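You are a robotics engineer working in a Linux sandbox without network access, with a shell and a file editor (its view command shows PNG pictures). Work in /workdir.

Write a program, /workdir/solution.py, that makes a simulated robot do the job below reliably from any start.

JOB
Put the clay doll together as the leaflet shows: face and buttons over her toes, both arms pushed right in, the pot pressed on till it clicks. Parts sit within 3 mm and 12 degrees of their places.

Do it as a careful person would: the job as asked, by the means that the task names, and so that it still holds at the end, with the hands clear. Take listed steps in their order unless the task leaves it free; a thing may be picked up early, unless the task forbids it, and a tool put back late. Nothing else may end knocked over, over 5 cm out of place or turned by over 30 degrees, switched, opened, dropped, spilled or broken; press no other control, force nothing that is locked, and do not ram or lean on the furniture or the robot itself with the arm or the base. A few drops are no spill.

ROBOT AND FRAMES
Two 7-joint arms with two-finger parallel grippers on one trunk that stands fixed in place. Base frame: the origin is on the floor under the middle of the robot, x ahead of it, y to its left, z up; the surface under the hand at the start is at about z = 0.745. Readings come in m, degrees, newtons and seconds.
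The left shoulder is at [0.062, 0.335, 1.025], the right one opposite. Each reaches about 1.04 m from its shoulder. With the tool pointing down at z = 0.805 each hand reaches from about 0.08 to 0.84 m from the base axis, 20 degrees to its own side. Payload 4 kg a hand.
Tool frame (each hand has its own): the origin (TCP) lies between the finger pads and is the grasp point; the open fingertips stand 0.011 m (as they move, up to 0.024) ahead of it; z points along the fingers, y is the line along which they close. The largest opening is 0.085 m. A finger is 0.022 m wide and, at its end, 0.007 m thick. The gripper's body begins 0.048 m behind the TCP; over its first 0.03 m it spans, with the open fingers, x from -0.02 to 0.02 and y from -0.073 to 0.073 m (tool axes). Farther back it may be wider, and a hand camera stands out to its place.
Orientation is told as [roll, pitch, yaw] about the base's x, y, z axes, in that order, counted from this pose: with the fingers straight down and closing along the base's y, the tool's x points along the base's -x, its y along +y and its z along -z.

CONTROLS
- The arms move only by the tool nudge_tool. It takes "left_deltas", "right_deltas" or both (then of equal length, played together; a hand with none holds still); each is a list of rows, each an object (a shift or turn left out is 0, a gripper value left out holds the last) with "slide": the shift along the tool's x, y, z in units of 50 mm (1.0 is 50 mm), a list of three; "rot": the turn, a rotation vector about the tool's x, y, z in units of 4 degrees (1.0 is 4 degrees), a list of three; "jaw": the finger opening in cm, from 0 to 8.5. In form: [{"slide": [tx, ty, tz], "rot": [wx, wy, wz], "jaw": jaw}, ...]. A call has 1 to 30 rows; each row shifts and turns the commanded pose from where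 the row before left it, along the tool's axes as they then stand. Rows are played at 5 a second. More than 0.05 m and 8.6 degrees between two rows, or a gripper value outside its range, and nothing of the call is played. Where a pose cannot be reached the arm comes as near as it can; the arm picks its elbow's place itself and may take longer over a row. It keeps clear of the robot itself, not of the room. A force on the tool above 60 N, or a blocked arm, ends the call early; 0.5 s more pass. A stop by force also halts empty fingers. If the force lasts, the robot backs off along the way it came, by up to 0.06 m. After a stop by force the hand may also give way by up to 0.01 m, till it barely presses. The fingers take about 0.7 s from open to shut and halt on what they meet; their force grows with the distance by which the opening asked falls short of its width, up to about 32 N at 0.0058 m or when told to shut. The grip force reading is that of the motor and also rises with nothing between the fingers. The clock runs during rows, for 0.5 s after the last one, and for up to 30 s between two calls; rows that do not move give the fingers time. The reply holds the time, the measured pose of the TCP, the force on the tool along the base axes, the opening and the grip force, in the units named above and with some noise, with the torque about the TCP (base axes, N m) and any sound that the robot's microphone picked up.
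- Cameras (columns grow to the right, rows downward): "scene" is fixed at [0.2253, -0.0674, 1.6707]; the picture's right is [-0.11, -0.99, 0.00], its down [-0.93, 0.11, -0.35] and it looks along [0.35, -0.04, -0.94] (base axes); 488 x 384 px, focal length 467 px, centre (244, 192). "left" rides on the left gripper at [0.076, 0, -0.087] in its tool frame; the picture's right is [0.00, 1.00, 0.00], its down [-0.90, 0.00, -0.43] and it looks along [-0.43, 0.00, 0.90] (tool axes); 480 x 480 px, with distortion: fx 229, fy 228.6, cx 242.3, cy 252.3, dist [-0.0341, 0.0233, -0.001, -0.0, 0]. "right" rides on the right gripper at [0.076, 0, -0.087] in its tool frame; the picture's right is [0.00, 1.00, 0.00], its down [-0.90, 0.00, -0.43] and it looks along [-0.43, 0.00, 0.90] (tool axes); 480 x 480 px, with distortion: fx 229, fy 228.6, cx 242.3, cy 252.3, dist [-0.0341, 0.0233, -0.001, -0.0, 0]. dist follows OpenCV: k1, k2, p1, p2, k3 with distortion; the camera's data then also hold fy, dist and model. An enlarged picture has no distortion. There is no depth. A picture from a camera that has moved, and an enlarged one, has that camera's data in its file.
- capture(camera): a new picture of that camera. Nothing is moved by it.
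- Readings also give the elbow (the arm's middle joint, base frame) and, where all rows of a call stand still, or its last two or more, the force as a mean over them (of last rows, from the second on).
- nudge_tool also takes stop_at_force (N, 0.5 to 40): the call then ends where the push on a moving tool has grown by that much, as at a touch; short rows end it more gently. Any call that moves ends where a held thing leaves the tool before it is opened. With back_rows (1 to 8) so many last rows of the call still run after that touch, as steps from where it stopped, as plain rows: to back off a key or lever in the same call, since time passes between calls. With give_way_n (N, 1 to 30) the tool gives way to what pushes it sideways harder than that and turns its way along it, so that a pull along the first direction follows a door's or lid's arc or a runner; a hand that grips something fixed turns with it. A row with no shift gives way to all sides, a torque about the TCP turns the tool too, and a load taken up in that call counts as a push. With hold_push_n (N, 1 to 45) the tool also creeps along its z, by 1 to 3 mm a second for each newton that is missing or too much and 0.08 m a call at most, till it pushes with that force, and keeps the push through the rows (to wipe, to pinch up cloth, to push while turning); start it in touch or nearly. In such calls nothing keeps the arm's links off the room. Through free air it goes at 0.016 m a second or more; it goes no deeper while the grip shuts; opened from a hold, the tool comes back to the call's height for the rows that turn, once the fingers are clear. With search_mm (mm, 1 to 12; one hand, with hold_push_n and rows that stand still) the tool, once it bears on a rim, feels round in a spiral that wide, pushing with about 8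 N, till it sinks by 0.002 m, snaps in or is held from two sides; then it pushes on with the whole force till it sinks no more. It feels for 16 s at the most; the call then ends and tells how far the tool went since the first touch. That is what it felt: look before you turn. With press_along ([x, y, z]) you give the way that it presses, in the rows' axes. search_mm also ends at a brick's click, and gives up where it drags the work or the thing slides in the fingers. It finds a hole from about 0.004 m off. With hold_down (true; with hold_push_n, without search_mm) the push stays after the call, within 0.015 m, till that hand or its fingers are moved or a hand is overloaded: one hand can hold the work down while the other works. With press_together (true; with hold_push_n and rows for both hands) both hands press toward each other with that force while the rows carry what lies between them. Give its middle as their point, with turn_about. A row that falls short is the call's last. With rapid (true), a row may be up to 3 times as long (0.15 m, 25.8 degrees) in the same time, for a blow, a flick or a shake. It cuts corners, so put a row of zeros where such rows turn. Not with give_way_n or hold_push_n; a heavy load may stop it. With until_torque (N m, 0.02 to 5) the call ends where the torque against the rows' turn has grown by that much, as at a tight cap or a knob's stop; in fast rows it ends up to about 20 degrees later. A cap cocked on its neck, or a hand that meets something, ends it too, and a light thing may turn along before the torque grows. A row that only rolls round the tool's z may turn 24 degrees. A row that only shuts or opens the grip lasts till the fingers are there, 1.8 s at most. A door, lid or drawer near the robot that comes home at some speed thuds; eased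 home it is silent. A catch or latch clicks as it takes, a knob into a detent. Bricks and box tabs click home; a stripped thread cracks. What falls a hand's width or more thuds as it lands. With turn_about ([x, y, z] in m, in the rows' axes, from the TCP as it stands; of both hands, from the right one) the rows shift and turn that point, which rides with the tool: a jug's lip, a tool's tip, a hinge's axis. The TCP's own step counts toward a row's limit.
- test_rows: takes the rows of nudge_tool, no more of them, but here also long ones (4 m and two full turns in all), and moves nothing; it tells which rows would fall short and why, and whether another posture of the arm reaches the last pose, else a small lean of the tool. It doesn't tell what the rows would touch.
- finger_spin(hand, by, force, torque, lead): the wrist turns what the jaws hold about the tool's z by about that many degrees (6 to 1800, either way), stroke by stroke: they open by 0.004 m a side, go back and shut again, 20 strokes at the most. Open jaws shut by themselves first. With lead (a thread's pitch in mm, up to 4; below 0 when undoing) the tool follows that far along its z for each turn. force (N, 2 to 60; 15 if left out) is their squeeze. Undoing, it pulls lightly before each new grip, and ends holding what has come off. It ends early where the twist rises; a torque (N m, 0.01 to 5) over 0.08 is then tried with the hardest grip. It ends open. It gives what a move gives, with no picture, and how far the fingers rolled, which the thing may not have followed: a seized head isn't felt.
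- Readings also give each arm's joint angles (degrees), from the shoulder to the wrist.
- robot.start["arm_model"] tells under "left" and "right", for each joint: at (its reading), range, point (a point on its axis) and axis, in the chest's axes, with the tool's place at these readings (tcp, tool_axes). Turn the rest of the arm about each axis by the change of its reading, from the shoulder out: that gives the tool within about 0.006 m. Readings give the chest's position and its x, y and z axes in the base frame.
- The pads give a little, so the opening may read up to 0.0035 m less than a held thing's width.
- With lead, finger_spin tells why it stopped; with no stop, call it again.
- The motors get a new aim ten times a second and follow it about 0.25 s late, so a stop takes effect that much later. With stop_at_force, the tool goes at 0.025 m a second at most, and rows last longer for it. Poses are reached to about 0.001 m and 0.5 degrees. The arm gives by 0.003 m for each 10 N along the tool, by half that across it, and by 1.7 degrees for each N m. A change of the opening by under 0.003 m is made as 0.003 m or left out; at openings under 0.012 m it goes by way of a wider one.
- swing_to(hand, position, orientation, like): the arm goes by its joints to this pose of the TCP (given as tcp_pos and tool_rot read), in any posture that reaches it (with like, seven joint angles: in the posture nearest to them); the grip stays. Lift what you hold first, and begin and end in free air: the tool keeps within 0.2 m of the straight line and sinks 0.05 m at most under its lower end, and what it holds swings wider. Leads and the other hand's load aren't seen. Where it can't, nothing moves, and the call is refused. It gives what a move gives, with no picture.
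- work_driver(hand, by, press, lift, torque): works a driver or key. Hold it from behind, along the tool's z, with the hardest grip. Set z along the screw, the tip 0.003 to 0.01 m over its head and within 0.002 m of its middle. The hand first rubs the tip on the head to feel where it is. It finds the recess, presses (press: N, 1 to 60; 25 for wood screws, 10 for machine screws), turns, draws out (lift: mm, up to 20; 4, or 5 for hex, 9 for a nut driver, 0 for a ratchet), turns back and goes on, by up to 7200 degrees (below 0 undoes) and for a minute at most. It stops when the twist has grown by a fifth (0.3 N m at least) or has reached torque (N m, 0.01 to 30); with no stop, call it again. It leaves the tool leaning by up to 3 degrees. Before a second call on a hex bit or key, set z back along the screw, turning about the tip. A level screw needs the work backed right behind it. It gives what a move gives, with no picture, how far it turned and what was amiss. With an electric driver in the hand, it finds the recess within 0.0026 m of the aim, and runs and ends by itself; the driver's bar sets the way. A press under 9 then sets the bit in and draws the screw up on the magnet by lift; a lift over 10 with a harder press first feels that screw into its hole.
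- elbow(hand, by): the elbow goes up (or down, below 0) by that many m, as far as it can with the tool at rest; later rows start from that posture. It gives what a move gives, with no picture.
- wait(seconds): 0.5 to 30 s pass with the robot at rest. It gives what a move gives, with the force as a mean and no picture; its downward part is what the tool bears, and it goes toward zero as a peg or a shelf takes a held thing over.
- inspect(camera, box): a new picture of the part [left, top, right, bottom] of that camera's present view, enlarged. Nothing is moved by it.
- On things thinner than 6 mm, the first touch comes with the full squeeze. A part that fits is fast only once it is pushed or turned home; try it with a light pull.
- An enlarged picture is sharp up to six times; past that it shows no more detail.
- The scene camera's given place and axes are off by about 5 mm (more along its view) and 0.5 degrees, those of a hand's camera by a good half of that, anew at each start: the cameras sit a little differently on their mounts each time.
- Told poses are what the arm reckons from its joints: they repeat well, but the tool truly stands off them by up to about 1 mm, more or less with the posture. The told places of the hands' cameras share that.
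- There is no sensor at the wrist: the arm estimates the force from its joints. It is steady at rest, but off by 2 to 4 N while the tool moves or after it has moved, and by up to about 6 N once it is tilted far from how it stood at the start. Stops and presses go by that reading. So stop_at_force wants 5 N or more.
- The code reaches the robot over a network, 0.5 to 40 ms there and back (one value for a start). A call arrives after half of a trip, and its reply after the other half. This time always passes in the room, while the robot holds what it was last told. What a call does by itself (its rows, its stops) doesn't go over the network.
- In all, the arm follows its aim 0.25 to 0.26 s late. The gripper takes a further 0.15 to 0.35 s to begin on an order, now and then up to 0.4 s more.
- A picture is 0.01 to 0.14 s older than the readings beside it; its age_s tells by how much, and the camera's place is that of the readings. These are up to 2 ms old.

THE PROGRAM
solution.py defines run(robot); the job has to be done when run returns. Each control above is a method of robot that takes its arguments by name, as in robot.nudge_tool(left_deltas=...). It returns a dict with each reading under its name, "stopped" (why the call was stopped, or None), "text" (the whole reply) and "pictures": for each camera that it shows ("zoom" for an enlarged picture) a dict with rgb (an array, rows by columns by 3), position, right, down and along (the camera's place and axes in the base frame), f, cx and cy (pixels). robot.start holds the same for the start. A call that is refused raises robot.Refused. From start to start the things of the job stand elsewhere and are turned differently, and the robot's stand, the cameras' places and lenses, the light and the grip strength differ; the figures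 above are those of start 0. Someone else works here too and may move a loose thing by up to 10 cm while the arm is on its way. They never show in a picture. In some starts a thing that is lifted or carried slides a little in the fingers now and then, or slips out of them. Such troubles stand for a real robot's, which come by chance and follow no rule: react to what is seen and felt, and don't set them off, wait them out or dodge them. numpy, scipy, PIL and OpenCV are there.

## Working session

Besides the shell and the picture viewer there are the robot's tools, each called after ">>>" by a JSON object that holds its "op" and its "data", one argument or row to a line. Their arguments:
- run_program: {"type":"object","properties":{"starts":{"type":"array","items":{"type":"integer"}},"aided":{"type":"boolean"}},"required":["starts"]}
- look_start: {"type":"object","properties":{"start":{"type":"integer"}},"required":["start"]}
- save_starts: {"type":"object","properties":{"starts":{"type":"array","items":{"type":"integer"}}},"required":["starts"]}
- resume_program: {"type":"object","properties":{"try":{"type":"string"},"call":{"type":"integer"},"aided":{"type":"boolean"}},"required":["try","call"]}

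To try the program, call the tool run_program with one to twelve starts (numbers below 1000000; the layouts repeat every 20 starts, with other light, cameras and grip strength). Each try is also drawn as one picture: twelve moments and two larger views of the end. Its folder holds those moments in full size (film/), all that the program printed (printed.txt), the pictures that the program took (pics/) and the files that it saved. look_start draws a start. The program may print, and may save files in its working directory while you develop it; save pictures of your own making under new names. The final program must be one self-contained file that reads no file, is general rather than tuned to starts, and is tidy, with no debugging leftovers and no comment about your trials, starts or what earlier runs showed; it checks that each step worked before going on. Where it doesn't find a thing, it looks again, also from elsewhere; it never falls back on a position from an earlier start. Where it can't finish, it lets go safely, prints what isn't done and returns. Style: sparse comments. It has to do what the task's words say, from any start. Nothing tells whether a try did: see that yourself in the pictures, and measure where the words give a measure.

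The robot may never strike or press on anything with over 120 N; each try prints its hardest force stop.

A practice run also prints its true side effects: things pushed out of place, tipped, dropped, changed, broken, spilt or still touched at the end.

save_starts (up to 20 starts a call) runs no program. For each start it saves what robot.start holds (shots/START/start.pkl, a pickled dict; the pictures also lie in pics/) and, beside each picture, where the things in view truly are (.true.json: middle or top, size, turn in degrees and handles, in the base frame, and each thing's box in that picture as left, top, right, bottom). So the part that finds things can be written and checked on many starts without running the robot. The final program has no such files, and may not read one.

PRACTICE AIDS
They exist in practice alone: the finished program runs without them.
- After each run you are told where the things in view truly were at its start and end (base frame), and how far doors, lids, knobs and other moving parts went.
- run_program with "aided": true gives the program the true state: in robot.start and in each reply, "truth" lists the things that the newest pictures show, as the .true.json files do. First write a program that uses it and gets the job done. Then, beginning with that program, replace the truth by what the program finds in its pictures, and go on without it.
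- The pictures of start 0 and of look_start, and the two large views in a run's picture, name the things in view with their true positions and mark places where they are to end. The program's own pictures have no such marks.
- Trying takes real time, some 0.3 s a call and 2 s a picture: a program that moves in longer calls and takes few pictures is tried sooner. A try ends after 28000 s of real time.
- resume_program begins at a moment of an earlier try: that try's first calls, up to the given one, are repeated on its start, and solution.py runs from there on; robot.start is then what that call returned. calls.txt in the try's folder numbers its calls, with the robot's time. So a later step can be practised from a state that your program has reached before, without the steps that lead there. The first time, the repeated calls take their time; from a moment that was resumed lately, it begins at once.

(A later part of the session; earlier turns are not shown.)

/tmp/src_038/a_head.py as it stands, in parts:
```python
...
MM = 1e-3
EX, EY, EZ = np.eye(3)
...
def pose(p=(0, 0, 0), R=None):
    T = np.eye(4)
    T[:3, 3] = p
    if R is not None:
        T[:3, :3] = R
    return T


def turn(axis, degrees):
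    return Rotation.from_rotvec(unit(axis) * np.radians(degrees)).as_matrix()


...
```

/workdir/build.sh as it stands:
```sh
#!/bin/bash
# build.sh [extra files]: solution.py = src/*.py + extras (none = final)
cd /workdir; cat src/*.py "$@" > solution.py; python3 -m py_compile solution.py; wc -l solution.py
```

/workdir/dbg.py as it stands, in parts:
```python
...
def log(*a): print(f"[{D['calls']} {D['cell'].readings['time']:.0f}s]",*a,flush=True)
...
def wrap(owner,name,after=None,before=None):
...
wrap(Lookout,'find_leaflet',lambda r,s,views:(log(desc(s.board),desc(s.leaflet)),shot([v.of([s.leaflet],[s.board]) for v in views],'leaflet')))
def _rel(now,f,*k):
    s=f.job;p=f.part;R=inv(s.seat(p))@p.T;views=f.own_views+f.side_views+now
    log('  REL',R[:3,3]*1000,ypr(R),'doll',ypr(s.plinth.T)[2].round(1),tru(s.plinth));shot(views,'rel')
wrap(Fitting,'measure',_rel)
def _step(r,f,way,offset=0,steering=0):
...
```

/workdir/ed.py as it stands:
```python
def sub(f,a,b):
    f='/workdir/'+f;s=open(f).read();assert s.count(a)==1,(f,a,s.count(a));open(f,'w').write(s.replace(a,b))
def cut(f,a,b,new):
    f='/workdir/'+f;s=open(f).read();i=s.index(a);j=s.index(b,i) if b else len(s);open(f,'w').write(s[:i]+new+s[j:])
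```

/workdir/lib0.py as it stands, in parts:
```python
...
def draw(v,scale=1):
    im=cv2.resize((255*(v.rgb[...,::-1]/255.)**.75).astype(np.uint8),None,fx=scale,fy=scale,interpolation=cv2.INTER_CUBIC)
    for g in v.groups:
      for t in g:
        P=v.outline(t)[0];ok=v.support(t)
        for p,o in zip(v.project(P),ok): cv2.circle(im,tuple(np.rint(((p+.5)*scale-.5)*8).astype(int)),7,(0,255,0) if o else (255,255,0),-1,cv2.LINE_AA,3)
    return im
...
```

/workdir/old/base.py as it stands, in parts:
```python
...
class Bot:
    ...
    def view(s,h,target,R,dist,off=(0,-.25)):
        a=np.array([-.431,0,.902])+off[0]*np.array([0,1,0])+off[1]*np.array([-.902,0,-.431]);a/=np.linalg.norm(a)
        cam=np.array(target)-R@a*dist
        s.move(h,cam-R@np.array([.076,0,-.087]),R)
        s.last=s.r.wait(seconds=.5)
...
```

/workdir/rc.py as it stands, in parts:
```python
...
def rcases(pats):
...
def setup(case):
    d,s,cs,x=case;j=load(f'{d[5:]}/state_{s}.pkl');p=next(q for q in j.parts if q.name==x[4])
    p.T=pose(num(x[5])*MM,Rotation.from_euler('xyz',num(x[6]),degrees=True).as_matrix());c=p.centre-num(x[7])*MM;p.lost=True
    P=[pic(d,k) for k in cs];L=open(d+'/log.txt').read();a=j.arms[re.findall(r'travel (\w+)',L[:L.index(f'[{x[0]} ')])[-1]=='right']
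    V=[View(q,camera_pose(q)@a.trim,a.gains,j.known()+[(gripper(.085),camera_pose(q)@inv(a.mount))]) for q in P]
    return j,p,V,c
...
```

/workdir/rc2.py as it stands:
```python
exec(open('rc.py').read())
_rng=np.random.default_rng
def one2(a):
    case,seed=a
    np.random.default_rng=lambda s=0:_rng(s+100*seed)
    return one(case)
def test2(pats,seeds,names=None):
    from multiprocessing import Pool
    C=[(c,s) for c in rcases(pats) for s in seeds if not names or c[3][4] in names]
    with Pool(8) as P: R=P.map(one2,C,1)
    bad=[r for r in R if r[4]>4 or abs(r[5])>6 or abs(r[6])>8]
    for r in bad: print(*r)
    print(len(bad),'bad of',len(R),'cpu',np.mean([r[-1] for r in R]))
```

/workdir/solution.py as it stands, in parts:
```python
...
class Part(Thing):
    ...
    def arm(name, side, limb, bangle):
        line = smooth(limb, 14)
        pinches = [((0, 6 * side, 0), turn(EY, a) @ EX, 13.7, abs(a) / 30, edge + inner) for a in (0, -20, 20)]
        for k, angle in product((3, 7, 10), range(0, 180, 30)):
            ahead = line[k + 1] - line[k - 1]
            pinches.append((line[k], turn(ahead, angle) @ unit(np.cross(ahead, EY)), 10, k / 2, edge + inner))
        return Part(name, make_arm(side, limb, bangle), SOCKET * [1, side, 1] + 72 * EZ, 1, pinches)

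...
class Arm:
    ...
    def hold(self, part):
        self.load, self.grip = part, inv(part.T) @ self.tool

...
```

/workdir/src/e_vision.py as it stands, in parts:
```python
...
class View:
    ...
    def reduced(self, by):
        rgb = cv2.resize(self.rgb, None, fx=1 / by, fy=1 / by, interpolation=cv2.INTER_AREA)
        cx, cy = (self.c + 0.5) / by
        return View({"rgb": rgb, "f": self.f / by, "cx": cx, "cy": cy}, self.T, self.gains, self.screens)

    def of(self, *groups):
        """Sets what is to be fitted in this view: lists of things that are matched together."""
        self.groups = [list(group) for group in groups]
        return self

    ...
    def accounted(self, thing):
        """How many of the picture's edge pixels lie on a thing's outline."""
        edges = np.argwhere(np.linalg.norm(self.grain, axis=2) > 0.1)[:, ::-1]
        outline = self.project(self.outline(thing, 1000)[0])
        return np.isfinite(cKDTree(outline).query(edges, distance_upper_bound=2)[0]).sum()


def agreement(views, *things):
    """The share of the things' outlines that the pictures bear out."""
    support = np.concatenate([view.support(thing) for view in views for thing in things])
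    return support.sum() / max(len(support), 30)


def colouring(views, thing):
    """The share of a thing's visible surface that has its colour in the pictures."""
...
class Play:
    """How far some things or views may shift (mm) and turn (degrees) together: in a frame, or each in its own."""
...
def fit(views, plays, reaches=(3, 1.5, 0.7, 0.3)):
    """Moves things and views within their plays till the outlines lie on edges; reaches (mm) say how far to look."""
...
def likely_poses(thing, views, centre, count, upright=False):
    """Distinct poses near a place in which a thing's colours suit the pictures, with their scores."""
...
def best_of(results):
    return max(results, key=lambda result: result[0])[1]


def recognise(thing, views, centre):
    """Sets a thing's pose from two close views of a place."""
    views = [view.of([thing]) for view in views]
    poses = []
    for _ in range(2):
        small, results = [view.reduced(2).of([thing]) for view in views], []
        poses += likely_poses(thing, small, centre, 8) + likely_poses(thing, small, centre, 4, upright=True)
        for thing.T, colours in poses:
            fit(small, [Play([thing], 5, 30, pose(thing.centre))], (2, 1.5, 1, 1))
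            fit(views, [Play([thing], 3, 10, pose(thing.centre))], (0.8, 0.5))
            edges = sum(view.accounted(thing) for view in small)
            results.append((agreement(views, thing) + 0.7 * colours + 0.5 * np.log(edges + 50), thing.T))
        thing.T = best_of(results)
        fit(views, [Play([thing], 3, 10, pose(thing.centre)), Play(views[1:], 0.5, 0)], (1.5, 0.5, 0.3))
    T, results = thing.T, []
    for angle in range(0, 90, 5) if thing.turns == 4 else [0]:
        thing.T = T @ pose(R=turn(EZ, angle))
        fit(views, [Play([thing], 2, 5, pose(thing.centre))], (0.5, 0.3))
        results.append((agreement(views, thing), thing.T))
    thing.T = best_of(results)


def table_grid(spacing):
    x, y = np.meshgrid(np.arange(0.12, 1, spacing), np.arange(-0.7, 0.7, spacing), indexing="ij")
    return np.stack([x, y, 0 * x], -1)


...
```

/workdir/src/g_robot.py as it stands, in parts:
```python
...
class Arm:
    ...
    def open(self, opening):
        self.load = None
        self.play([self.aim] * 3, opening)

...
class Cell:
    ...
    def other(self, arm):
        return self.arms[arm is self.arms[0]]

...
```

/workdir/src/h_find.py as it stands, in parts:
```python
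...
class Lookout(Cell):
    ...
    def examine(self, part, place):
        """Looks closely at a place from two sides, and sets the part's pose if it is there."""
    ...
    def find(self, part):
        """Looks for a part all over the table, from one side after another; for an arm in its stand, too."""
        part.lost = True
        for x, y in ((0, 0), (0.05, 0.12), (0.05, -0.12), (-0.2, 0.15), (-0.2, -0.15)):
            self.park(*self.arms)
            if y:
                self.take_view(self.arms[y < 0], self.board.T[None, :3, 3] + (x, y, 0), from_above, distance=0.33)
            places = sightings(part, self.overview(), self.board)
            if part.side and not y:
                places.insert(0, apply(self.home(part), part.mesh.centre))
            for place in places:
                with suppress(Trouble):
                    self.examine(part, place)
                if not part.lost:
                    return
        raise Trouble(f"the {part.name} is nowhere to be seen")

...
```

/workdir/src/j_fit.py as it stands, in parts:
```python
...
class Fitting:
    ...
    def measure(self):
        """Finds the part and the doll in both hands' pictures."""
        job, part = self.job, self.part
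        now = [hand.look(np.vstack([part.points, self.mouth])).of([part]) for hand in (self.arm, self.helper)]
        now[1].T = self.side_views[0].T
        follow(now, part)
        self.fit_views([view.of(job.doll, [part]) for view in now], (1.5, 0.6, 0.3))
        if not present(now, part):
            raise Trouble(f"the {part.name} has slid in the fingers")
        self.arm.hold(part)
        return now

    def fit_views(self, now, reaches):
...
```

```bash
cd /workdir; grep -n "def make_skirt" -A12 src/d_shapes.py; grep -n "def buttons" -A18 src/d_shapes.py; cat > t.py <<'E'
exec(open('rc.py').read())
ims=[];keep=[]
for case in rcases(['035_start23','035_start34','035_start36']):
    if case[3][4] not in('skirt','bodice'): continue
    j,p,V,c=setup(case)
    recognise(p,V,c);print(case[0],case[3][0],p.name,case[3][8:],Rotation.from_matrix(p.T[:3,:3]).as_euler('xyz',degrees=True),agreement(V,p))
    ims.append(np.hstack([cv2.resize(draw(v),(360,360)) for v in V]))
ims+=[ims[0]*0]*(len(ims)%2)
cv2.imwrite('/tmp/a.png',np.vstack([np.hstack(ims[k:k+2]) for k in range(0,len(ims),2)]))
E
./py t.py
```

```text
22:def make_skirt():
23-    wall = smooth([(28.2, 0), (28.1, 10), (26.7, 20), (23.7, 30), (19.5, 40), (13.6, 50)], 13)
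24-    grid = lathe([(-HOLE, 50), (-HOLE, 0), *wall, (-HOLE, 50)], 72)
25-    pleats = np.cos(12 * np.arctan2(grid[2, :, 1], grid[2, :, 0])) * smooth([0.8, 0.3, 0], 13)[:, None]
26-    grid[2:-1, :, :2] *= 1 + (pleats / wall[:, :1])[..., None]
27-    return Mesh((grid, ["dark"] + ["blue"] * 14))
28-
29-
30-def make_ring(radius, height, colour, trim):
31-    wall = [(radius - 1.5, 0), (radius, 1.5), (radius, height - 1.5), (radius - 1.5, height)]
32-    return Mesh((lathe([(-HOLE, height), (-HOLE, 0), *wall, (-HOLE, height)]), ["dark"] + [colour] * 5), *trim)
33-
34-
35:def buttons():
36-    return [(ball((-x, 0, 6 + 6 * k), 1.6), "gold") for k, x in enumerate((11.6, 12.05, 12, 11.65))]
37-
38-
39-def make_bodice():
40-    wall = [*smooth([(13.75, 0), (15.55, 9), (16.6, 18), (16.85, 24.9)], 8), (13.05, 32)]
41-    grid = lathe([(-HOLE, 32), (-HOLE, 0), *wall, (-HOLE, 32)])
42-    grid[2:-1, :, 0] *= 0.77
43-    socket = lathe([(-2.83, SOCKET[1]), (0, SOCKET[1] + 1)], 4)
44-    sockets = [(socket @ turn(EX, a).T + SOCKET[2] * EZ, "dark") for a in (-90, 90)]
45-    return Mesh((grid, ["dark"] + ["crimson"] * 10), *sockets, *buttons())
46-
47-
48-def make_head():
49-    flat = np.arccos(17 / 19.25)
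50-    a = np.linspace(np.pi - flat, flat, 15)
51-    girth = 19.05 * np.sin(a) - 0.6 * (a < 0.9)
52-    skull = lathe([(-HOLE, 34), (-HOLE, 0), *zip(girth, 17 + 19.25 * np.cos(a)), (-HOLE, 34)])
53-    ring = lathe([(1, 0)], 48)[0]
runs/035_start23 130 skirt ('0.0', '0') [  0.01   0.11 -89.97] 0.8975791433891993
runs/035_start23 139 skirt ('0.0', '0') [  -0.1     0.09 -179.79] 0.8453947368421053
runs/035_start23 150 skirt ('0.0', '0') [ 0.05 -0.04 -0.04] 0.8860353130016051
runs/035_start23 156 skirt ('0.0', '0') [  6.54   4.43 -30.09] 0.759075907590759
runs/035_start23 173 bodice ('0.0', '0') [ 0.01 -0.06  0.19] 0.6671949286846276
runs/035_start34 102 skirt ('0.0', '0') [  0.09  -0.01 179.99] 0.8955479452054794
runs/035_start34 127 skirt ('0.0', '0') [   0.08   -0.02 -179.93] 0.9373996789727127
runs/035_start34 150 skirt ('0.0', '0') [-0.09  0.05 -0.13] 0.9114583333333334
runs/035_start34 176 skirt ('0.0', '0') [ -0.03  -0.07 -89.99] 0.9081803005008348
runs/035_start34 199 skirt ('0.0', '0') [-0.16 -0.02  0.17] 0.8950086058519794
runs/035_start34 235 bodice ('0.0', '0') [-0.05  0.04 -0.09] 0.6705685618729097
runs/035_start36 107 skirt ('0.0', '0') [ 0.01  0.07 -0.02] 0.9360374414976599
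runs/035_start36 113 skirt ('0.0', '0') [-142.77   65.93  151.85] 0.0
runs/035_start36 125 skirt ('0.0', '0') [   0.06   -0.14 -179.94] 0.9343434343434344
runs/035_start36 130 skirt ('0.0', '0') [-0.21  0.13 90.51] 0.8631284916201117
runs/035_start36 143 skirt ('0.0', '0') [ 0.13 -0.13 90.06] 0.95625
runs/035_start36 151 skirt ('0.0', '0') [-78.01 -29.3   90.47] 0.3546511627906977
runs/035_start36 169 bodice ('0.0', '0') [-0.46  0.02 -0.73] 0.7182410423452769
```

View /tmp/a.png

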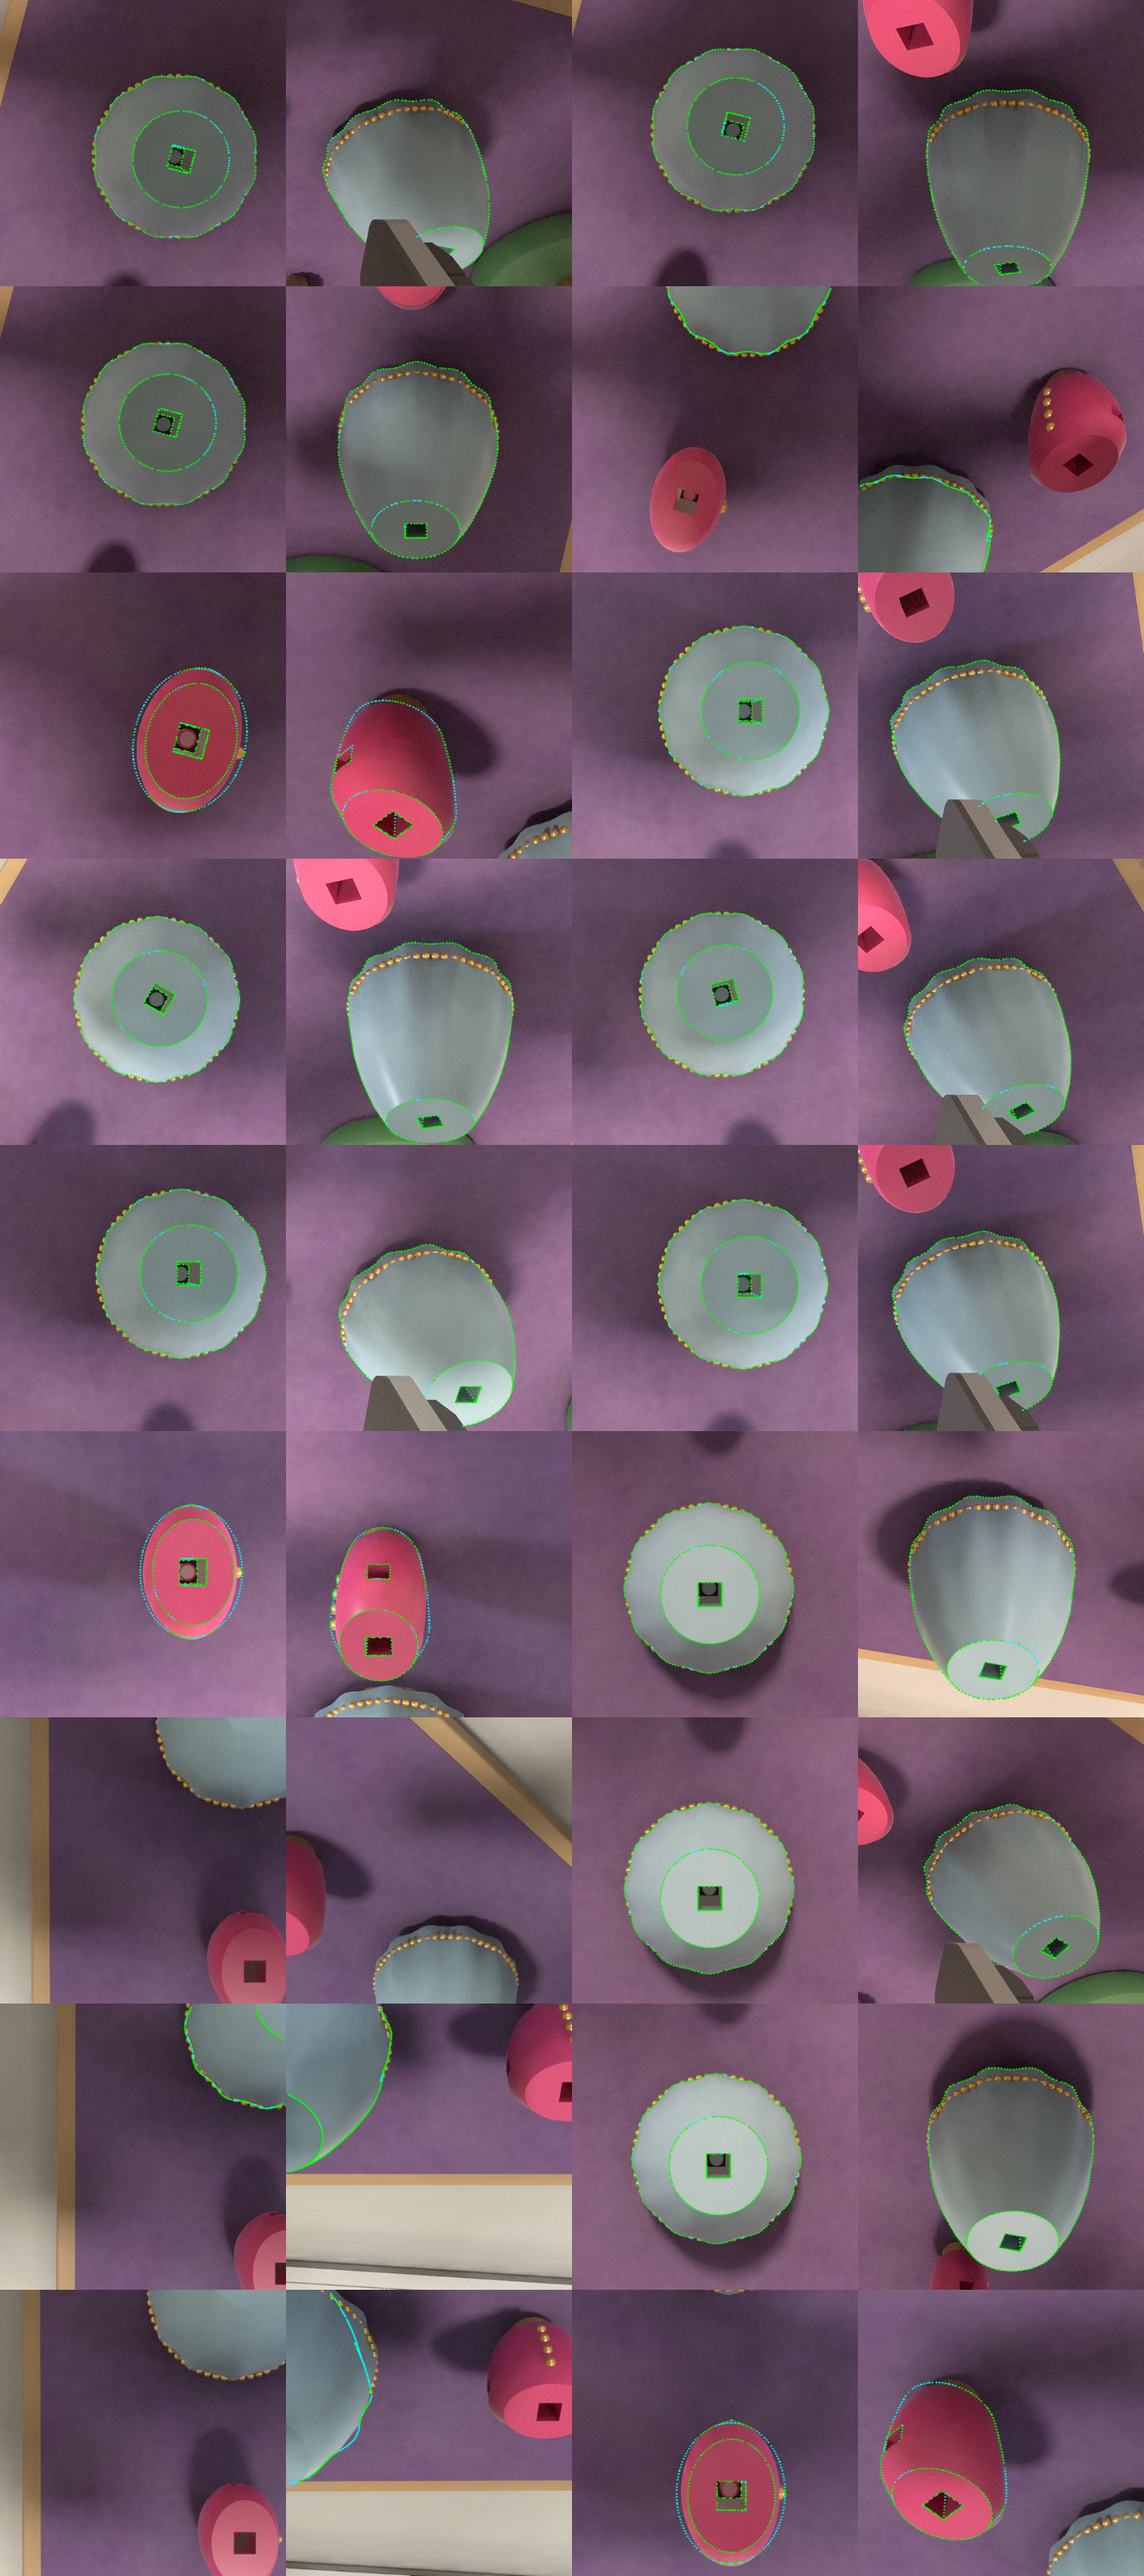

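```bash
cd /workdir; cat > e.py <<'E'
from ed import *
V='src/e_vision.py'
cut(V,'def recognise(','def table_grid','''def recognise(thing, views, centre):
    """Sets a thing's pose from two close views of a place. The first round brings the views in line with each other."""
    def merit():
        return agreement(views, thing) + 0.5 * np.log(50 + sum(view.accounted(thing) for view in small))

    views, poses = [view.of([thing]) for view in views], []
    small = [view.reduced(2).of([thing]) for view in views]
    for _ in range(2):
        results = []
        poses += likely_poses(thing, small, centre, 8) + likely_poses(thing, small, centre, 4, upright=True)
        for thing.T, colours in poses:
            fit(small, [Play([thing], 5, 30, pose(thing.centre))], (2, 1.5, 1, 1))
            fit(views, [Play([thing], 3, 10, pose(thing.centre))], (0.8, 0.5))
            results.append((merit() + 0.7 * colours, thing.T))
        thing.T = best_of(results)
        fit(views, [Play([thing], 3, 10, pose(thing.centre)), Play(views[1:] + small[1:], 0.5, 0)], (1.5, 0.5, 0.3))
    T, results = thing.T, []
    for angle in range(0, 90, 5) if thing.turns == 4 else (0, 180):
        thing.T = T @ pose(R=turn(EZ, angle))
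        fit(views, [Play([thing], 2, 5, pose(thing.centre))], (0.5, 0.3))
        results.append((merit() + 0.7 * colouring(views, thing), thing.T))
    thing.T = best_of(results)


''')
H='src/h_find.py'
sub(H,'''                    self.examine(part, place)
''','''                    self.examine(part, place)
                    if not part.lost and np.linalg.norm((part.centre - place)[:2]) > 20 * MM:
                        self.examine(part, part.centre)
''')
E
./py e.py; cat > t.py <<'E'
exec(open('rc2.py').read())
test2(['03[3-8]_*'],[1,2],['skirt','bodice','belt','necklace','pad'])
E
time timeout 575 ./py t.py
```

```text
034_start36 672 pad 0.89 0.8 -179 0 7.7
034_start36 672 pad 0.9 0.8 -179 0 7.6
035_start23 156 skirt 0.75 4.7 4 30 7.8
035_start23 156 skirt 0.74 5.3 3 -30 7.9
035_start36 113 skirt 0.55 6.8 3 -33 8.0
035_start36 113 skirt 0.52 9.7 5 2 7.9
035_start36 130 skirt 0.85 1.2 0 30 8.1
035_start36 151 skirt 0.78 1.2 0 -30 7.7
8 bad of 58 cpu 8.10344827586207
real	4m1.582s
user	7m38.251s
sys	0m17.277s
```

```bash
cd /workdir; cat > t.py <<'E'
exec(open('rc2.py').read())
test2(['03[3-8]_*'],[0],['head','pot','raised arm','lowered arm'])
E
time timeout 575 ./py t.py; ./build.sh dbg.py; awk 'length>120' src/*.py
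```

```text
0 bad of 91 cpu 7.930769230769231
2225 solution.py
real	6m11.960s
user	11m37.495s
sys	0m32.007s
```

>>> {"op": "run_program", "data": {
  "starts": [36,80,81,82,83,89,92,96],
  "aided": true
}}

```text
start 36: the program ran to its end; ended at 1431 s after 937 calls; force stops 0; side effects: none; picture: runs/040_start36/film.png
truly, at the start (base frame, m): doll skirt middle [0.528, -0.01, 0.788], turned -90.0 degrees; doll belt middle [0.423, 0.07, 0.767], turned -90.0 degrees; doll bodice middle [0.528, 0.07, 0.779], turned -90.0 degrees; doll necklace middle [0.423, -0.01, 0.766], turned -90.0 degrees; doll head middle [0.444, -0.269, 0.773], turned -127.0 degrees; head pad middle [0.423, -0.34, 0.766], turned -90.0 degrees; raised arm middle [0.528, -0.314, 0.83], turned -90.0 degrees; lowered arm middle [0.52, -0.353, 0.789], turned -90.0 degrees; doll pot middle [0.592, -0.244, 0.767], turned -46.0 degrees; doll plinth middle [0.478, -0.135, 0.835], turned -90.0 degrees; doll board middle [0.478, -0.135, 0.778], turned -90.0 degrees; doll leaflet middle [0.749, -0.099, 0.878], turned -96.0 degrees; orange t-shirt middle [0.621, 0.304, 0.777], its own corners (two of the hem, then the upper outer ends) [[0.542, 0.3, 0.746], [0.614, 0.308, 0.746], [0.67, 0.206, 0.746], [0.566, 0.381, 0.746]], the middle of its top edge [0.705, 0.282, 0.75], 20% lying open
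truly, at the end (base frame, m): doll skirt middle [0.476, -0.133, 0.794], turned -91.0 degrees; doll belt middle [0.476, -0.133, 0.823], turned -91.0 degrees; doll bodice middle [0.476, -0.133, 0.843], turned -91.0 degrees; doll necklace middle [0.476, -0.132, 0.862], turned 179.0 degrees; doll head middle [0.481, -0.133, 0.883], turned -91.0 degrees; head pad middle [0.476, -0.132, 0.903], turned -90.0 degrees; raised arm middle [0.478, -0.109, 0.876], turned -93.0 degrees; lowered arm middle [0.468, -0.155, 0.834], turned -87.0 degrees; doll pot middle [0.476, -0.133, 0.92], turned -35.0 degrees; orange t-shirt middle [0.621, 0.304, 0.777], its own corners (two of the hem, then the upper outer ends) [[0.542, 0.3, 0.746], [0.614, 0.308, 0.746], [0.67, 0.206, 0.746], [0.566, 0.381, 0.746]], the middle of its top edge [0.705, 0.282, 0.75], 20% lying open; doll plinth middle [0.476, -0.133, 0.835], turned -89.0 degrees; doll board middle [0.478, -0.135, 0.778], turned -90.0 degrees
the necklace catches on the rod. | the head slipped out of the fingers. | The doll is together. 2226s cpu 247s 345MB

start 80: the program ran to its end; ended at 1161 s after 767 calls; force stops 0; side effects: none; picture: runs/040_start80/film.png
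truly, at the start (base frame, m): doll skirt middle [0.628, 0.04, 0.788], turned -90.0 degrees; doll belt middle [0.523, 0.12, 0.767], turned -90.0 degrees; doll bodice middle [0.628, 0.12, 0.779], turned -90.0 degrees; doll necklace middle [0.523, 0.04, 0.766], turned -90.0 degrees; doll head middle [0.48, -0.193, 0.772], turned 12.0 degrees; head pad middle [0.523, -0.29, 0.766], turned -90.0 degrees; raised arm middle [0.628, -0.264, 0.83], turned -90.0 degrees; lowered arm middle [0.62, -0.303, 0.789], turned -90.0 degrees; doll pot middle [0.681, -0.128, 0.767], turned -16.0 degrees; doll plinth middle [0.578, -0.085, 0.835], turned -90.0 degrees; doll board middle [0.578, -0.085, 0.778], turned -90.0 degrees
truly, at the end (base frame, m): doll skirt middle [0.58, -0.085, 0.794], turned -91.0 degrees; doll belt middle [0.58, -0.085, 0.823], turned -91.0 degrees; doll bodice middle [0.58, -0.085, 0.843], turned -91.0 degrees; doll necklace middle [0.58, -0.085, 0.862], turned -91.0 degrees; doll head middle [0.585, -0.085, 0.883], turned -91.0 degrees; raised arm middle [0.581, -0.062, 0.877], turned -89.0 degrees; lowered arm middle [0.571, -0.107, 0.835], turned -89.0 degrees; doll pot middle [0.58, -0.085, 0.92], turned -24.0 degrees; orange t-shirt middle [0.721, 0.355, 0.777], its own corners (two of the hem, then the upper outer ends) [[0.642, 0.35, 0.746], [0.714, 0.358, 0.746], [0.77, 0.256, 0.746], [0.666, 0.432, 0.746]], the middle of its top edge [0.805, 0.332, 0.75], 20% lying open; doll plinth middle [0.58, -0.085, 0.835], turned -91.0 degrees; doll board middle [0.578, -0.085, 0.778], turned -90.0 degrees
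The doll is together. 1866s cpu 206s 352MB

start 81: the program ran to its end; ended at 1184 s after 780 calls; force stops 0; side effects: none; picture: runs/040_start81/film.png
truly, at the start (base frame, m): doll skirt middle [0.628, 0.09, 0.788], turned -90.0 degrees; doll belt middle [0.523, 0.17, 0.767], turned -90.0 degrees; doll bodice middle [0.628, 0.17, 0.779], turned -90.0 degrees; doll necklace middle [0.523, 0.09, 0.766], turned -90.0 degrees; doll head middle [0.727, 0.021, 0.761], turned -47.0 degrees; head pad middle [0.523, -0.24, 0.766], turned -90.0 degrees; raised arm middle [0.628, -0.214, 0.83], turned -90.0 degrees; lowered arm middle [0.62, -0.253, 0.789], turned -90.0 degrees; doll pot middle [0.647, -0.138, 0.767], turned -77.0 degrees; doll plinth middle [0.578, -0.035, 0.835], turned -90.0 degrees; doll board middle [0.578, -0.035, 0.778], turned -90.0 degrees; orange t-shirt middle [0.721, 0.404, 0.777], its own corners (two of the hem, then the upper outer ends) [[0.642, 0.4, 0.746], [0.714, 0.408, 0.746], [0.77, 0.306, 0.746], [0.666, 0.481, 0.746]], the middle of its top edge [0.805, 0.382, 0.75], 20% lying open; doll leaflet middle [0.855, -0.049, 0.878], turned -92.0 degrees
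truly, at the end (base frame, m): doll skirt middle [0.581, -0.037, 0.794], turned -88.0 degrees; doll belt middle [0.582, -0.037, 0.823], turned -88.0 degrees; doll bodice middle [0.581, -0.037, 0.843], turned -88.0 degrees; doll necklace middle [0.581, -0.037, 0.862], turned -88.0 degrees; doll head middle [0.586, -0.037, 0.883], turned -88.0 degrees; head pad middle [0.581, -0.037, 0.903], turned -88.0 degrees; raised arm middle [0.582, -0.014, 0.876], turned -91.0 degrees; lowered arm middle [0.574, -0.06, 0.835], turned -89.0 degrees; doll pot middle [0.581, -0.037, 0.92], turned -22.0 degrees; orange t-shirt middle [0.721, 0.404, 0.777], its own corners (two of the hem, then the upper outer ends) [[0.642, 0.4, 0.746], [0.714, 0.408, 0.746], [0.77, 0.306, 0.746], [0.666, 0.481, 0.746]], the middle of its top edge [0.805, 0.382, 0.75], 20% lying open; doll plinth middle [0.581, -0.037, 0.835], turned -88.0 degrees; doll board middle [0.578, -0.035, 0.778], turned -90.0 degrees
The doll is together. 1905s cpu 202s 354MB

start 82: the program ran to its end; ended at 1235 s after 803 calls; force stops 0; side effects: none; picture: runs/040_start82/film.png
truly, at the start (base frame, m): doll skirt middle [0.678, 0.14, 0.788], turned -90.0 degrees; doll belt middle [0.573, 0.22, 0.767], turned -90.0 degrees; doll bodice middle [0.678, 0.22, 0.779], turned -90.0 degrees; doll necklace middle [0.573, 0.14, 0.766], turned -90.0 degrees; doll head middle [0.623, -0.103, 0.772], turned -19.0 degrees; head pad middle [0.573, -0.19, 0.766], turned -90.0 degrees; raised arm middle [0.678, -0.164, 0.83], turned -90.0 degrees; lowered arm middle [0.67, -0.203, 0.789], turned -90.0 degrees; doll pot middle [0.709, -0.031, 0.767], turned -13.0 degrees; doll plinth middle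 [0.628, 0.015, 0.835], turned -90.0 degrees; doll board middle [0.628, 0.015, 0.778], turned -90.0 degrees
truly, at the end (base frame, m): doll skirt middle [0.628, 0.016, 0.794], turned -91.0 degrees; doll belt middle [0.627, 0.016, 0.823], turned -91.0 degrees; doll bodice middle [0.627, 0.016, 0.843], turned -91.0 degrees; doll necklace middle [0.627, 0.016, 0.862], turned -91.0 degrees; doll head middle [0.632, 0.016, 0.883], turned -91.0 degrees; head pad middle [0.627, 0.016, 0.903], turned -91.0 degrees; raised arm middle [0.629, 0.039, 0.876], turned -93.0 degrees; lowered arm middle [0.62, -0.007, 0.835], turned -87.0 degrees; doll pot middle [0.627, 0.016, 0.92], turned -4.0 degrees; doll plinth middle [0.627, 0.016, 0.835], turned -90.0 degrees; doll board middle [0.628, 0.016, 0.778], turned -90.0 degrees; orange t-shirt middle [0.771, 0.454, 0.777], its own corners (two of the hem, then the upper outer ends) [[0.692, 0.45, 0.746], [0.764, 0.458, 0.746], [0.82, 0.356, 0.746], [0.716, 0.531, 0.746]], the middle of its top edge [0.855, 0.432, 0.75], 20% lying open
the fingers missed the lowered arm. | The doll is together. 1973s cpu 215s 356MB

start 83: the program ran to its end; ended at 1168 s after 778 calls; force stops 0; side effects: none; picture: runs/040_start83/film.png
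truly, at the start (base frame, m): doll skirt middle [0.628, 0.14, 0.788], turned -90.0 degrees; doll belt middle [0.523, 0.22, 0.767], turned -90.0 degrees; doll bodice middle [0.628, 0.22, 0.779], turned -90.0 degrees; doll necklace middle [0.523, 0.14, 0.766], turned -90.0 degrees; doll head middle [0.724, -0.1, 0.762], turned -81.0 degrees; head pad middle [0.523, -0.19, 0.766], turned -90.0 degrees; raised arm middle [0.628, -0.164, 0.83], turned -90.0 degrees; lowered arm middle [0.62, -0.203, 0.789], turned -90.0 degrees; doll pot middle [0.584, -0.099, 0.767], turned -134.0 degrees; doll plinth middle [0.578, 0.015, 0.835], turned -90.0 degrees; doll board middle [0.578, 0.015, 0.778], turned -90.0 degrees
truly, at the end (base frame, m): doll skirt middle [0.582, 0.015, 0.794], turned -89.0 degrees; doll belt middle [0.582, 0.015, 0.823], turned -89.0 degrees; doll bodice middle [0.581, 0.015, 0.843], turned -89.0 degrees; doll necklace middle [0.581, 0.014, 0.862], turned -89.0 degrees; doll head middle [0.586, 0.015, 0.883], turned -89.0 degrees; raised arm middle [0.582, 0.038, 0.876], turned -88.0 degrees; lowered arm middle [0.573, -0.008, 0.835], turned -91.0 degrees; doll pot middle [0.581, 0.014, 0.92], turned -55.0 degrees; doll plinth middle [0.581, 0.014, 0.835], turned -89.0 degrees; orange t-shirt middle [0.721, 0.455, 0.777], its own corners (two of the hem, then the upper outer ends) [[0.642, 0.45, 0.746], [0.714, 0.458, 0.746], [0.77, 0.356, 0.746], [0.666, 0.532, 0.746]], the middle of its top edge [0.805, 0.432, 0.75], 20% lying open; doll board middle [0.578, 0.015, 0.778], turned -90.0 degrees
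The doll is together. 1850s cpu 195s 357MB

start 89: the program ran to its end; ended at 1288 s after 812 calls; force stops 0; side effects: none; picture: runs/040_start89/film.png
truly, at the start (base frame, m): doll skirt middle [0.628, 0.14, 0.788], turned -90.0 degrees; doll belt middle [0.523, 0.22, 0.767], turned -90.0 degrees; doll bodice middle [0.628, 0.22, 0.779], turned -90.0 degrees; doll necklace middle [0.523, 0.14, 0.766], turned -90.0 degrees; doll head middle [0.693, 0.02, 0.772], turned 86.0 degrees; head pad middle [0.523, -0.19, 0.766], turned -90.0 degrees; raised arm middle [0.628, -0.164, 0.83], turned -90.0 degrees; lowered arm middle [0.62, -0.203, 0.789], turned -90.0 degrees; doll pot middle [0.654, -0.115, 0.767], turned -36.0 degrees; doll plinth middle [0.578, 0.015, 0.835], turned -90.0 degrees; doll board middle [0.578, 0.015, 0.778], turned -90.0 degrees; orange t-shirt middle [0.721, 0.455, 0.777], its own corners (two of the hem, then the upper outer ends) [[0.642, 0.45, 0.746], [0.714, 0.458, 0.746], [0.77, 0.356, 0.746], [0.666, 0.532, 0.746]], the middle of its top edge [0.805, 0.432, 0.75], 20% lying open
truly, at the end (base frame, m): doll skirt middle [0.577, 0.012, 0.794], turned -180.0 degrees; doll belt middle [0.577, 0.012, 0.823], turned -89.0 degrees; doll bodice middle [0.577, 0.012, 0.843], turned -91.0 degrees; doll necklace middle [0.577, 0.012, 0.862], turned -91.0 degrees; doll head middle [0.582, 0.012, 0.883], turned -91.0 degrees; raised arm middle [0.579, 0.035, 0.876], turned -94.0 degrees; lowered arm middle [0.568, -0.01, 0.835], turned -93.0 degrees; doll pot middle [0.577, 0.012, 0.92], turned -57.0 degrees; doll plinth middle [0.577, 0.012, 0.835], turned -89.0 degrees; orange t-shirt middle [0.721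, 0.455, 0.777], its own corners (two of the hem, then the upper outer ends) [[0.642, 0.45, 0.746], [0.714, 0.458, 0.746], [0.77, 0.356, 0.746], [0.666, 0.532, 0.746]], the middle of its top edge [0.805, 0.432, 0.75], 20% lying open; doll board middle [0.578, 0.015, 0.778], turned -90.0 degrees
the skirt slipped out of the fingers. | The doll is together. 1978s cpu 203s 352MB

start 92: the program ran to its end; ended at 1181 s after 767 calls; force stops 0; side effects: none; picture: runs/040_start92/film.png
truly, at the start (base frame, m): doll skirt middle [0.628, 0.04, 0.788], turned -90.0 degrees; doll belt middle [0.523, 0.12, 0.767], turned -90.0 degrees; doll bodice middle [0.628, 0.12, 0.779], turned -90.0 degrees; doll necklace middle [0.523, 0.04, 0.766], turned -90.0 degrees; doll head middle [0.666, -0.023, 0.772], turned 99.0 degrees; head pad middle [0.523, -0.29, 0.766], turned -90.0 degrees; raised arm middle [0.628, -0.264, 0.83], turned -90.0 degrees; lowered arm middle [0.62, -0.303, 0.789], turned -90.0 degrees; doll pot middle [0.629, -0.218, 0.767], turned 105.0 degrees; doll plinth middle [0.578, -0.085, 0.835], turned -90.0 degrees; doll board middle [0.578, -0.085, 0.778], turned -90.0 degrees; doll leaflet middle [0.854, -0.143, 0.878], turned -88.0 degrees
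truly, at the end (base frame, m): doll skirt middle [0.577, -0.086, 0.794], turned -91.0 degrees; doll belt middle [0.577, -0.086, 0.823], turned -91.0 degrees; doll bodice middle [0.577, -0.086, 0.843], turned -91.0 degrees; doll necklace middle [0.577, -0.086, 0.862], turned -91.0 degrees; doll head middle [0.582, -0.086, 0.883], turned -91.0 degrees; head pad middle [0.577, -0.086, 0.903], turned -91.0 degrees; raised arm middle [0.578, -0.063, 0.876], turned -92.0 degrees; lowered arm middle [0.568, -0.108, 0.835], turned -91.0 degrees; doll pot middle [0.577, -0.086, 0.92], turned -93.0 degrees; orange t-shirt middle [0.721, 0.355, 0.777], its own corners (two of the hem, then the upper outer ends) [[0.642, 0.35, 0.746], [0.714, 0.358, 0.746], [0.77, 0.256, 0.746], [0.666, 0.432, 0.746]], the middle of its top edge [0.805, 0.332, 0.75], 20% lying open; doll plinth middle [0.577, -0.086, 0.835], turned -91.0 degrees; doll board middle [0.578, -0.085, 0.778], turned -90.0 degrees
The doll is together. 1931s cpu 194s 345MB

start 96: the program ran to its end; ended at 1248 s after 798 calls; force stops 0; side effects: none; picture: runs/040_start96/film.png
truly, at the start (base frame, m): doll skirt middle [0.528, -0.01, 0.788], turned -90.0 degrees; doll belt middle [0.423, 0.07, 0.767], turned -90.0 degrees; doll bodice middle [0.528, 0.07, 0.779], turned -90.0 degrees; doll necklace middle [0.423, -0.01, 0.766], turned -90.0 degrees; doll head middle [0.444, -0.268, 0.773], turned -127.0 degrees; head pad middle [0.423, -0.34, 0.766], turned -90.0 degrees; raised arm middle [0.528, -0.314, 0.83], turned -90.0 degrees; lowered arm middle [0.52, -0.353, 0.789], turned -90.0 degrees; doll pot middle [0.592, -0.244, 0.767], turned -46.0 degrees; doll plinth middle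 [0.478, -0.135, 0.835], turned -90.0 degrees; doll board middle [0.478, -0.135, 0.778], turned -90.0 degrees; orange t-shirt middle [0.621, 0.305, 0.777], its own corners (two of the hem, then the upper outer ends) [[0.542, 0.3, 0.746], [0.614, 0.308, 0.746], [0.67, 0.206, 0.746], [0.566, 0.382, 0.746]], the middle of its top edge [0.705, 0.282, 0.75], 20% lying open; doll leaflet middle [0.749, -0.099, 0.878], turned -96.0 degrees
truly, at the end (base frame, m): doll skirt middle [0.477, -0.135, 0.794], turned -88.0 degrees; doll belt middle [0.478, -0.135, 0.823], turned -88.0 degrees; doll bodice middle [0.478, -0.135, 0.843], turned -88.0 degrees; doll necklace middle [0.478, -0.135, 0.862], turned -88.0 degrees; doll head middle [0.482, -0.135, 0.883], turned -88.0 degrees; head pad middle [0.478, -0.135, 0.903], turned -89.0 degrees; raised arm middle [0.479, -0.111, 0.876], turned -91.0 degrees; lowered arm middle [0.47, -0.157, 0.835], turned -92.0 degrees; doll pot middle [0.478, -0.135, 0.92], turned 34.0 degrees; orange t-shirt middle [0.621, 0.305, 0.777], its own corners (two of the hem, then the upper outer ends) [[0.542, 0.3, 0.746], [0.614, 0.308, 0.746], [0.67, 0.206, 0.746], [0.566, 0.382, 0.746]], the middle of its top edge [0.705, 0.282, 0.75], 20% lying open; doll plinth middle [0.478, -0.135, 0.835], turned -89.0 degrees; doll board middle [0.478, -0.135, 0.778], turned -90.0 degrees
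The doll is together. 1947s cpu 222s 352MB
```

```bash
cd /workdir; cat > e.py <<'E'
from ed import *
sub('src/j_fit.py',"        self.arm.hold(part)\n        return now\n","        self.arm.hold(part)\n")
sub('dbg.py',"def _rel(now,f,*k):\n","def _rel(r,f,now,*k):\n    if not now: return\n")
sub('dbg.py',"wrap(Fitting,'measure',_rel)","wrap(Fitting,'fit_views',_rel)")
E
./py e.py; ./build.sh; cat src/a_head.py; grep -n -i -E "truth|open\(|pickle|imwrite|debug|start [0-9]|trial|TODO" solution.py | grep -v -E "\.open\(|def open"; grep -n "#" solution.py; python3 -m pyflakes solution.py 2>&1 | head; ./tb 040_start82 8 6 1 travel
```

```text
2110 solution.py
"""Assembles the clay doll: skirt, belt, bodice, necklace, head, pad, pot, then both arms."""
from contextlib import suppress
from copy import copy
from functools import cached_property, lru_cache
from itertools import product, takewhile

import cv2
import numpy as np
from scipy.interpolate import CubicSpline
from scipy.spatial import cKDTree
from scipy.spatial.transform import Rotation

MM = 1e-3
EX, EY, EZ = np.eye(3)
TOOL_DOWN = np.diag([-1.0, 1.0, -1.0])
HANDS = ("left", "right")
TABLE = 0.745


class Trouble(Exception):
    """A step did not work; it may be tried again."""


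# ---------------------------------------------------------------- poses

def unit(v):
    v = np.asarray(v, float)
    return v / np.maximum(np.linalg.norm(v, axis=-1, keepdims=True), 1e-12)


def pose(p=(0, 0, 0), R=None):
    T = np.eye(4)
    T[:3, 3] = p
    if R is not None:
        T[:3, :3] = R
    return T


def turn(axis, degrees):
    return Rotation.from_rotvec(unit(axis) * np.radians(degrees)).as_matrix()


def inv(T):
    return pose(-T[:3, :3].T @ T[:3, 3], T[:3, :3].T)


def apply(T, points):
    return np.asarray(points, float) @ T[:3, :3].T + T[:3, 3]


def shifted(T, by):
    return pose(T[:3, 3] + by, T[:3, :3])


def backed(T, by):
    return T @ pose(-by * EZ)


def rotvec(R):
    return Rotation.from_matrix(R).as_rotvec()


def twist(x):
    return pose(x[:3], Rotation.from_rotvec(x[3:]).as_matrix())


def gap(A, B):
    """Distance (m) and angle (degrees) between two poses."""
    return np.linalg.norm(A[:3, 3] - B[:3, 3]), np.degrees(np.linalg.norm(rotvec(A[:3, :3].T @ B[:3, :3])))


def between(A, B, step, degrees):
    """Evenly spaced poses on the straight way from A (left out) to B."""
    d, a = gap(A, B)
    n = int(max(1, np.ceil(d / step), np.ceil(a / degrees)))
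    w = rotvec(A[:3, :3].T @ B[:3, :3])
    return [pose(A[:3, 3] + (B[:3, 3] - A[:3, 3]) * k / n, A[:3, :3] @ Rotation.from_rotvec(w * k / n).as_matrix())
            for k in range(1, n + 1)]


def aim(azimuth, tilt, flipped=False):
    """Tool axes for fingers that lean from straight down toward an azimuth; flipped puts the camera on top."""
    R = turn(EZ, azimuth) @ turn(EY, -tilt) @ TOOL_DOWN
    return R @ turn(EZ, 180) if flipped else R

24:# ---------------------------------------------------------------- poses
87:# ---------------------------------------------------------------- kinematics
163:# ---------------------------------------------------------------- shapes
165:# Each colour: two ends in the plane of (red - green, green - blue) / mean, a width, and a range of brightness.
292:# Sizes are in mm. A part's origin is the middle of its underside (an arm's: the root of its peg); she faces -x.
447:# ---------------------------------------------------------------- vision
800:# ---------------------------------------------------------------- the doll's parts
902:# ---------------------------------------------------------------- the robot
1200:# ---------------------------------------------------------------- finding things
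1501:# ---------------------------------------------------------------- taking parts
1729:# ---------------------------------------------------------------- putting parts on
python3.13: No module named pyflakes
[620 940s] present 0.88 0.93 plinth [628.52 15.1 755.11] [0.04 -0.01 -0.66] d[-0.49 0.04 0.11] yaw -1.0 tilt 0
[621 940s] present 0.89 0.79 raised arm [628.44 38.6 849.42] [2.08 0.51 -3.83] d[0.02 0.7 -0.3] yaw -3.0 tilt 2
[621 940s] SEAT raised arm False [6.74 1.1 3.31]
[621 940s] === SAVED raised arm
[621 940s] GRASP lowered arm right az 90 tilt 50 axis [1. 0. 0.] centre in tool [-1.13 -6.7 30.19]
[627 959s] present 0.78 0.75 lowered arm [678.17 -198.84 804.2] [1.83 -0.02 -0.03] d[1.47 -0.01 2.44] yaw 0.0 tilt 2
[629 962s] present 0.79 0.72 lowered arm [678.13 -199.01 805.01] [1.84 -0.16 0.09] d[1.47 -0.19 3.23] yaw 0.0 tilt 2
[634 970s] r shut 4 [679.4 -230.5 817.6] off [-0.04 -5.55 4.98] 0.6 F [-1.8 -6.7 9.1] w 0.0
[636 973s] TROUBLE in grasp : the fingers missed the lowered arm
[639 984s] present 0.85 0.89 plinth [629.41 16.39 754.06] [0.05 -0.01 -0.88] d[0.41 0.32 -0.94] yaw -1.0 tilt 0
[640 984s] ABSENT 0.21 0.05 lowered arm [628.58 -1.25 851.04] [-8.55 -1.16 -4.64] d[-49.38 195.89 50.11] yaw 2.0 tilt 2
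[640 984s] ABSENT 0.17 0.04 lowered arm [629.37 -3.76 847.23] [1.19 0.43 -0.23] d[-48.45 194.96 45.57] yaw 2.0 tilt 2
[640 984s] SEAT lowered arm False [3.89 0.41 1.64]
[640 984s] >>> FIND
[645 995s] sightings lowered arm [[702.5 -197.5 763.6]
```

```bash
cd /workdir; ./build.sh; python3 - <<'E'
import ast,re
s=open('solution.py').read();t=ast.parse(s)
names=[a.asname or a.name for n in ast.walk(t) if isinstance(n,(ast.Import,ast.ImportFrom)) for a in n.names]+[n.name for n in ast.walk(t) if isinstance(n,(ast.FunctionDef,ast.ClassDef))]
print('unused:',[n for n in names if len(re.findall(r'\b'+n+r'\b',s))<2])
E
md5sum solution.py; tail -12 solution.py
```

```text
2110 solution.py
unused: ['run']
a434a477e0687775b6b2b15bb8de8a2c  solution.py


def run(robot):
    job = Job(robot)
    try:
        job.assemble()
        print("The doll is together.")
    except Trouble as trouble:
        missing = [part.name for part in job.parts if part not in job.doll]
        print(f"Not done: {', '.join(missing) or 'pressing the arms right in'} ({trouble}).")
    finally:
        job.stand_clear()
```

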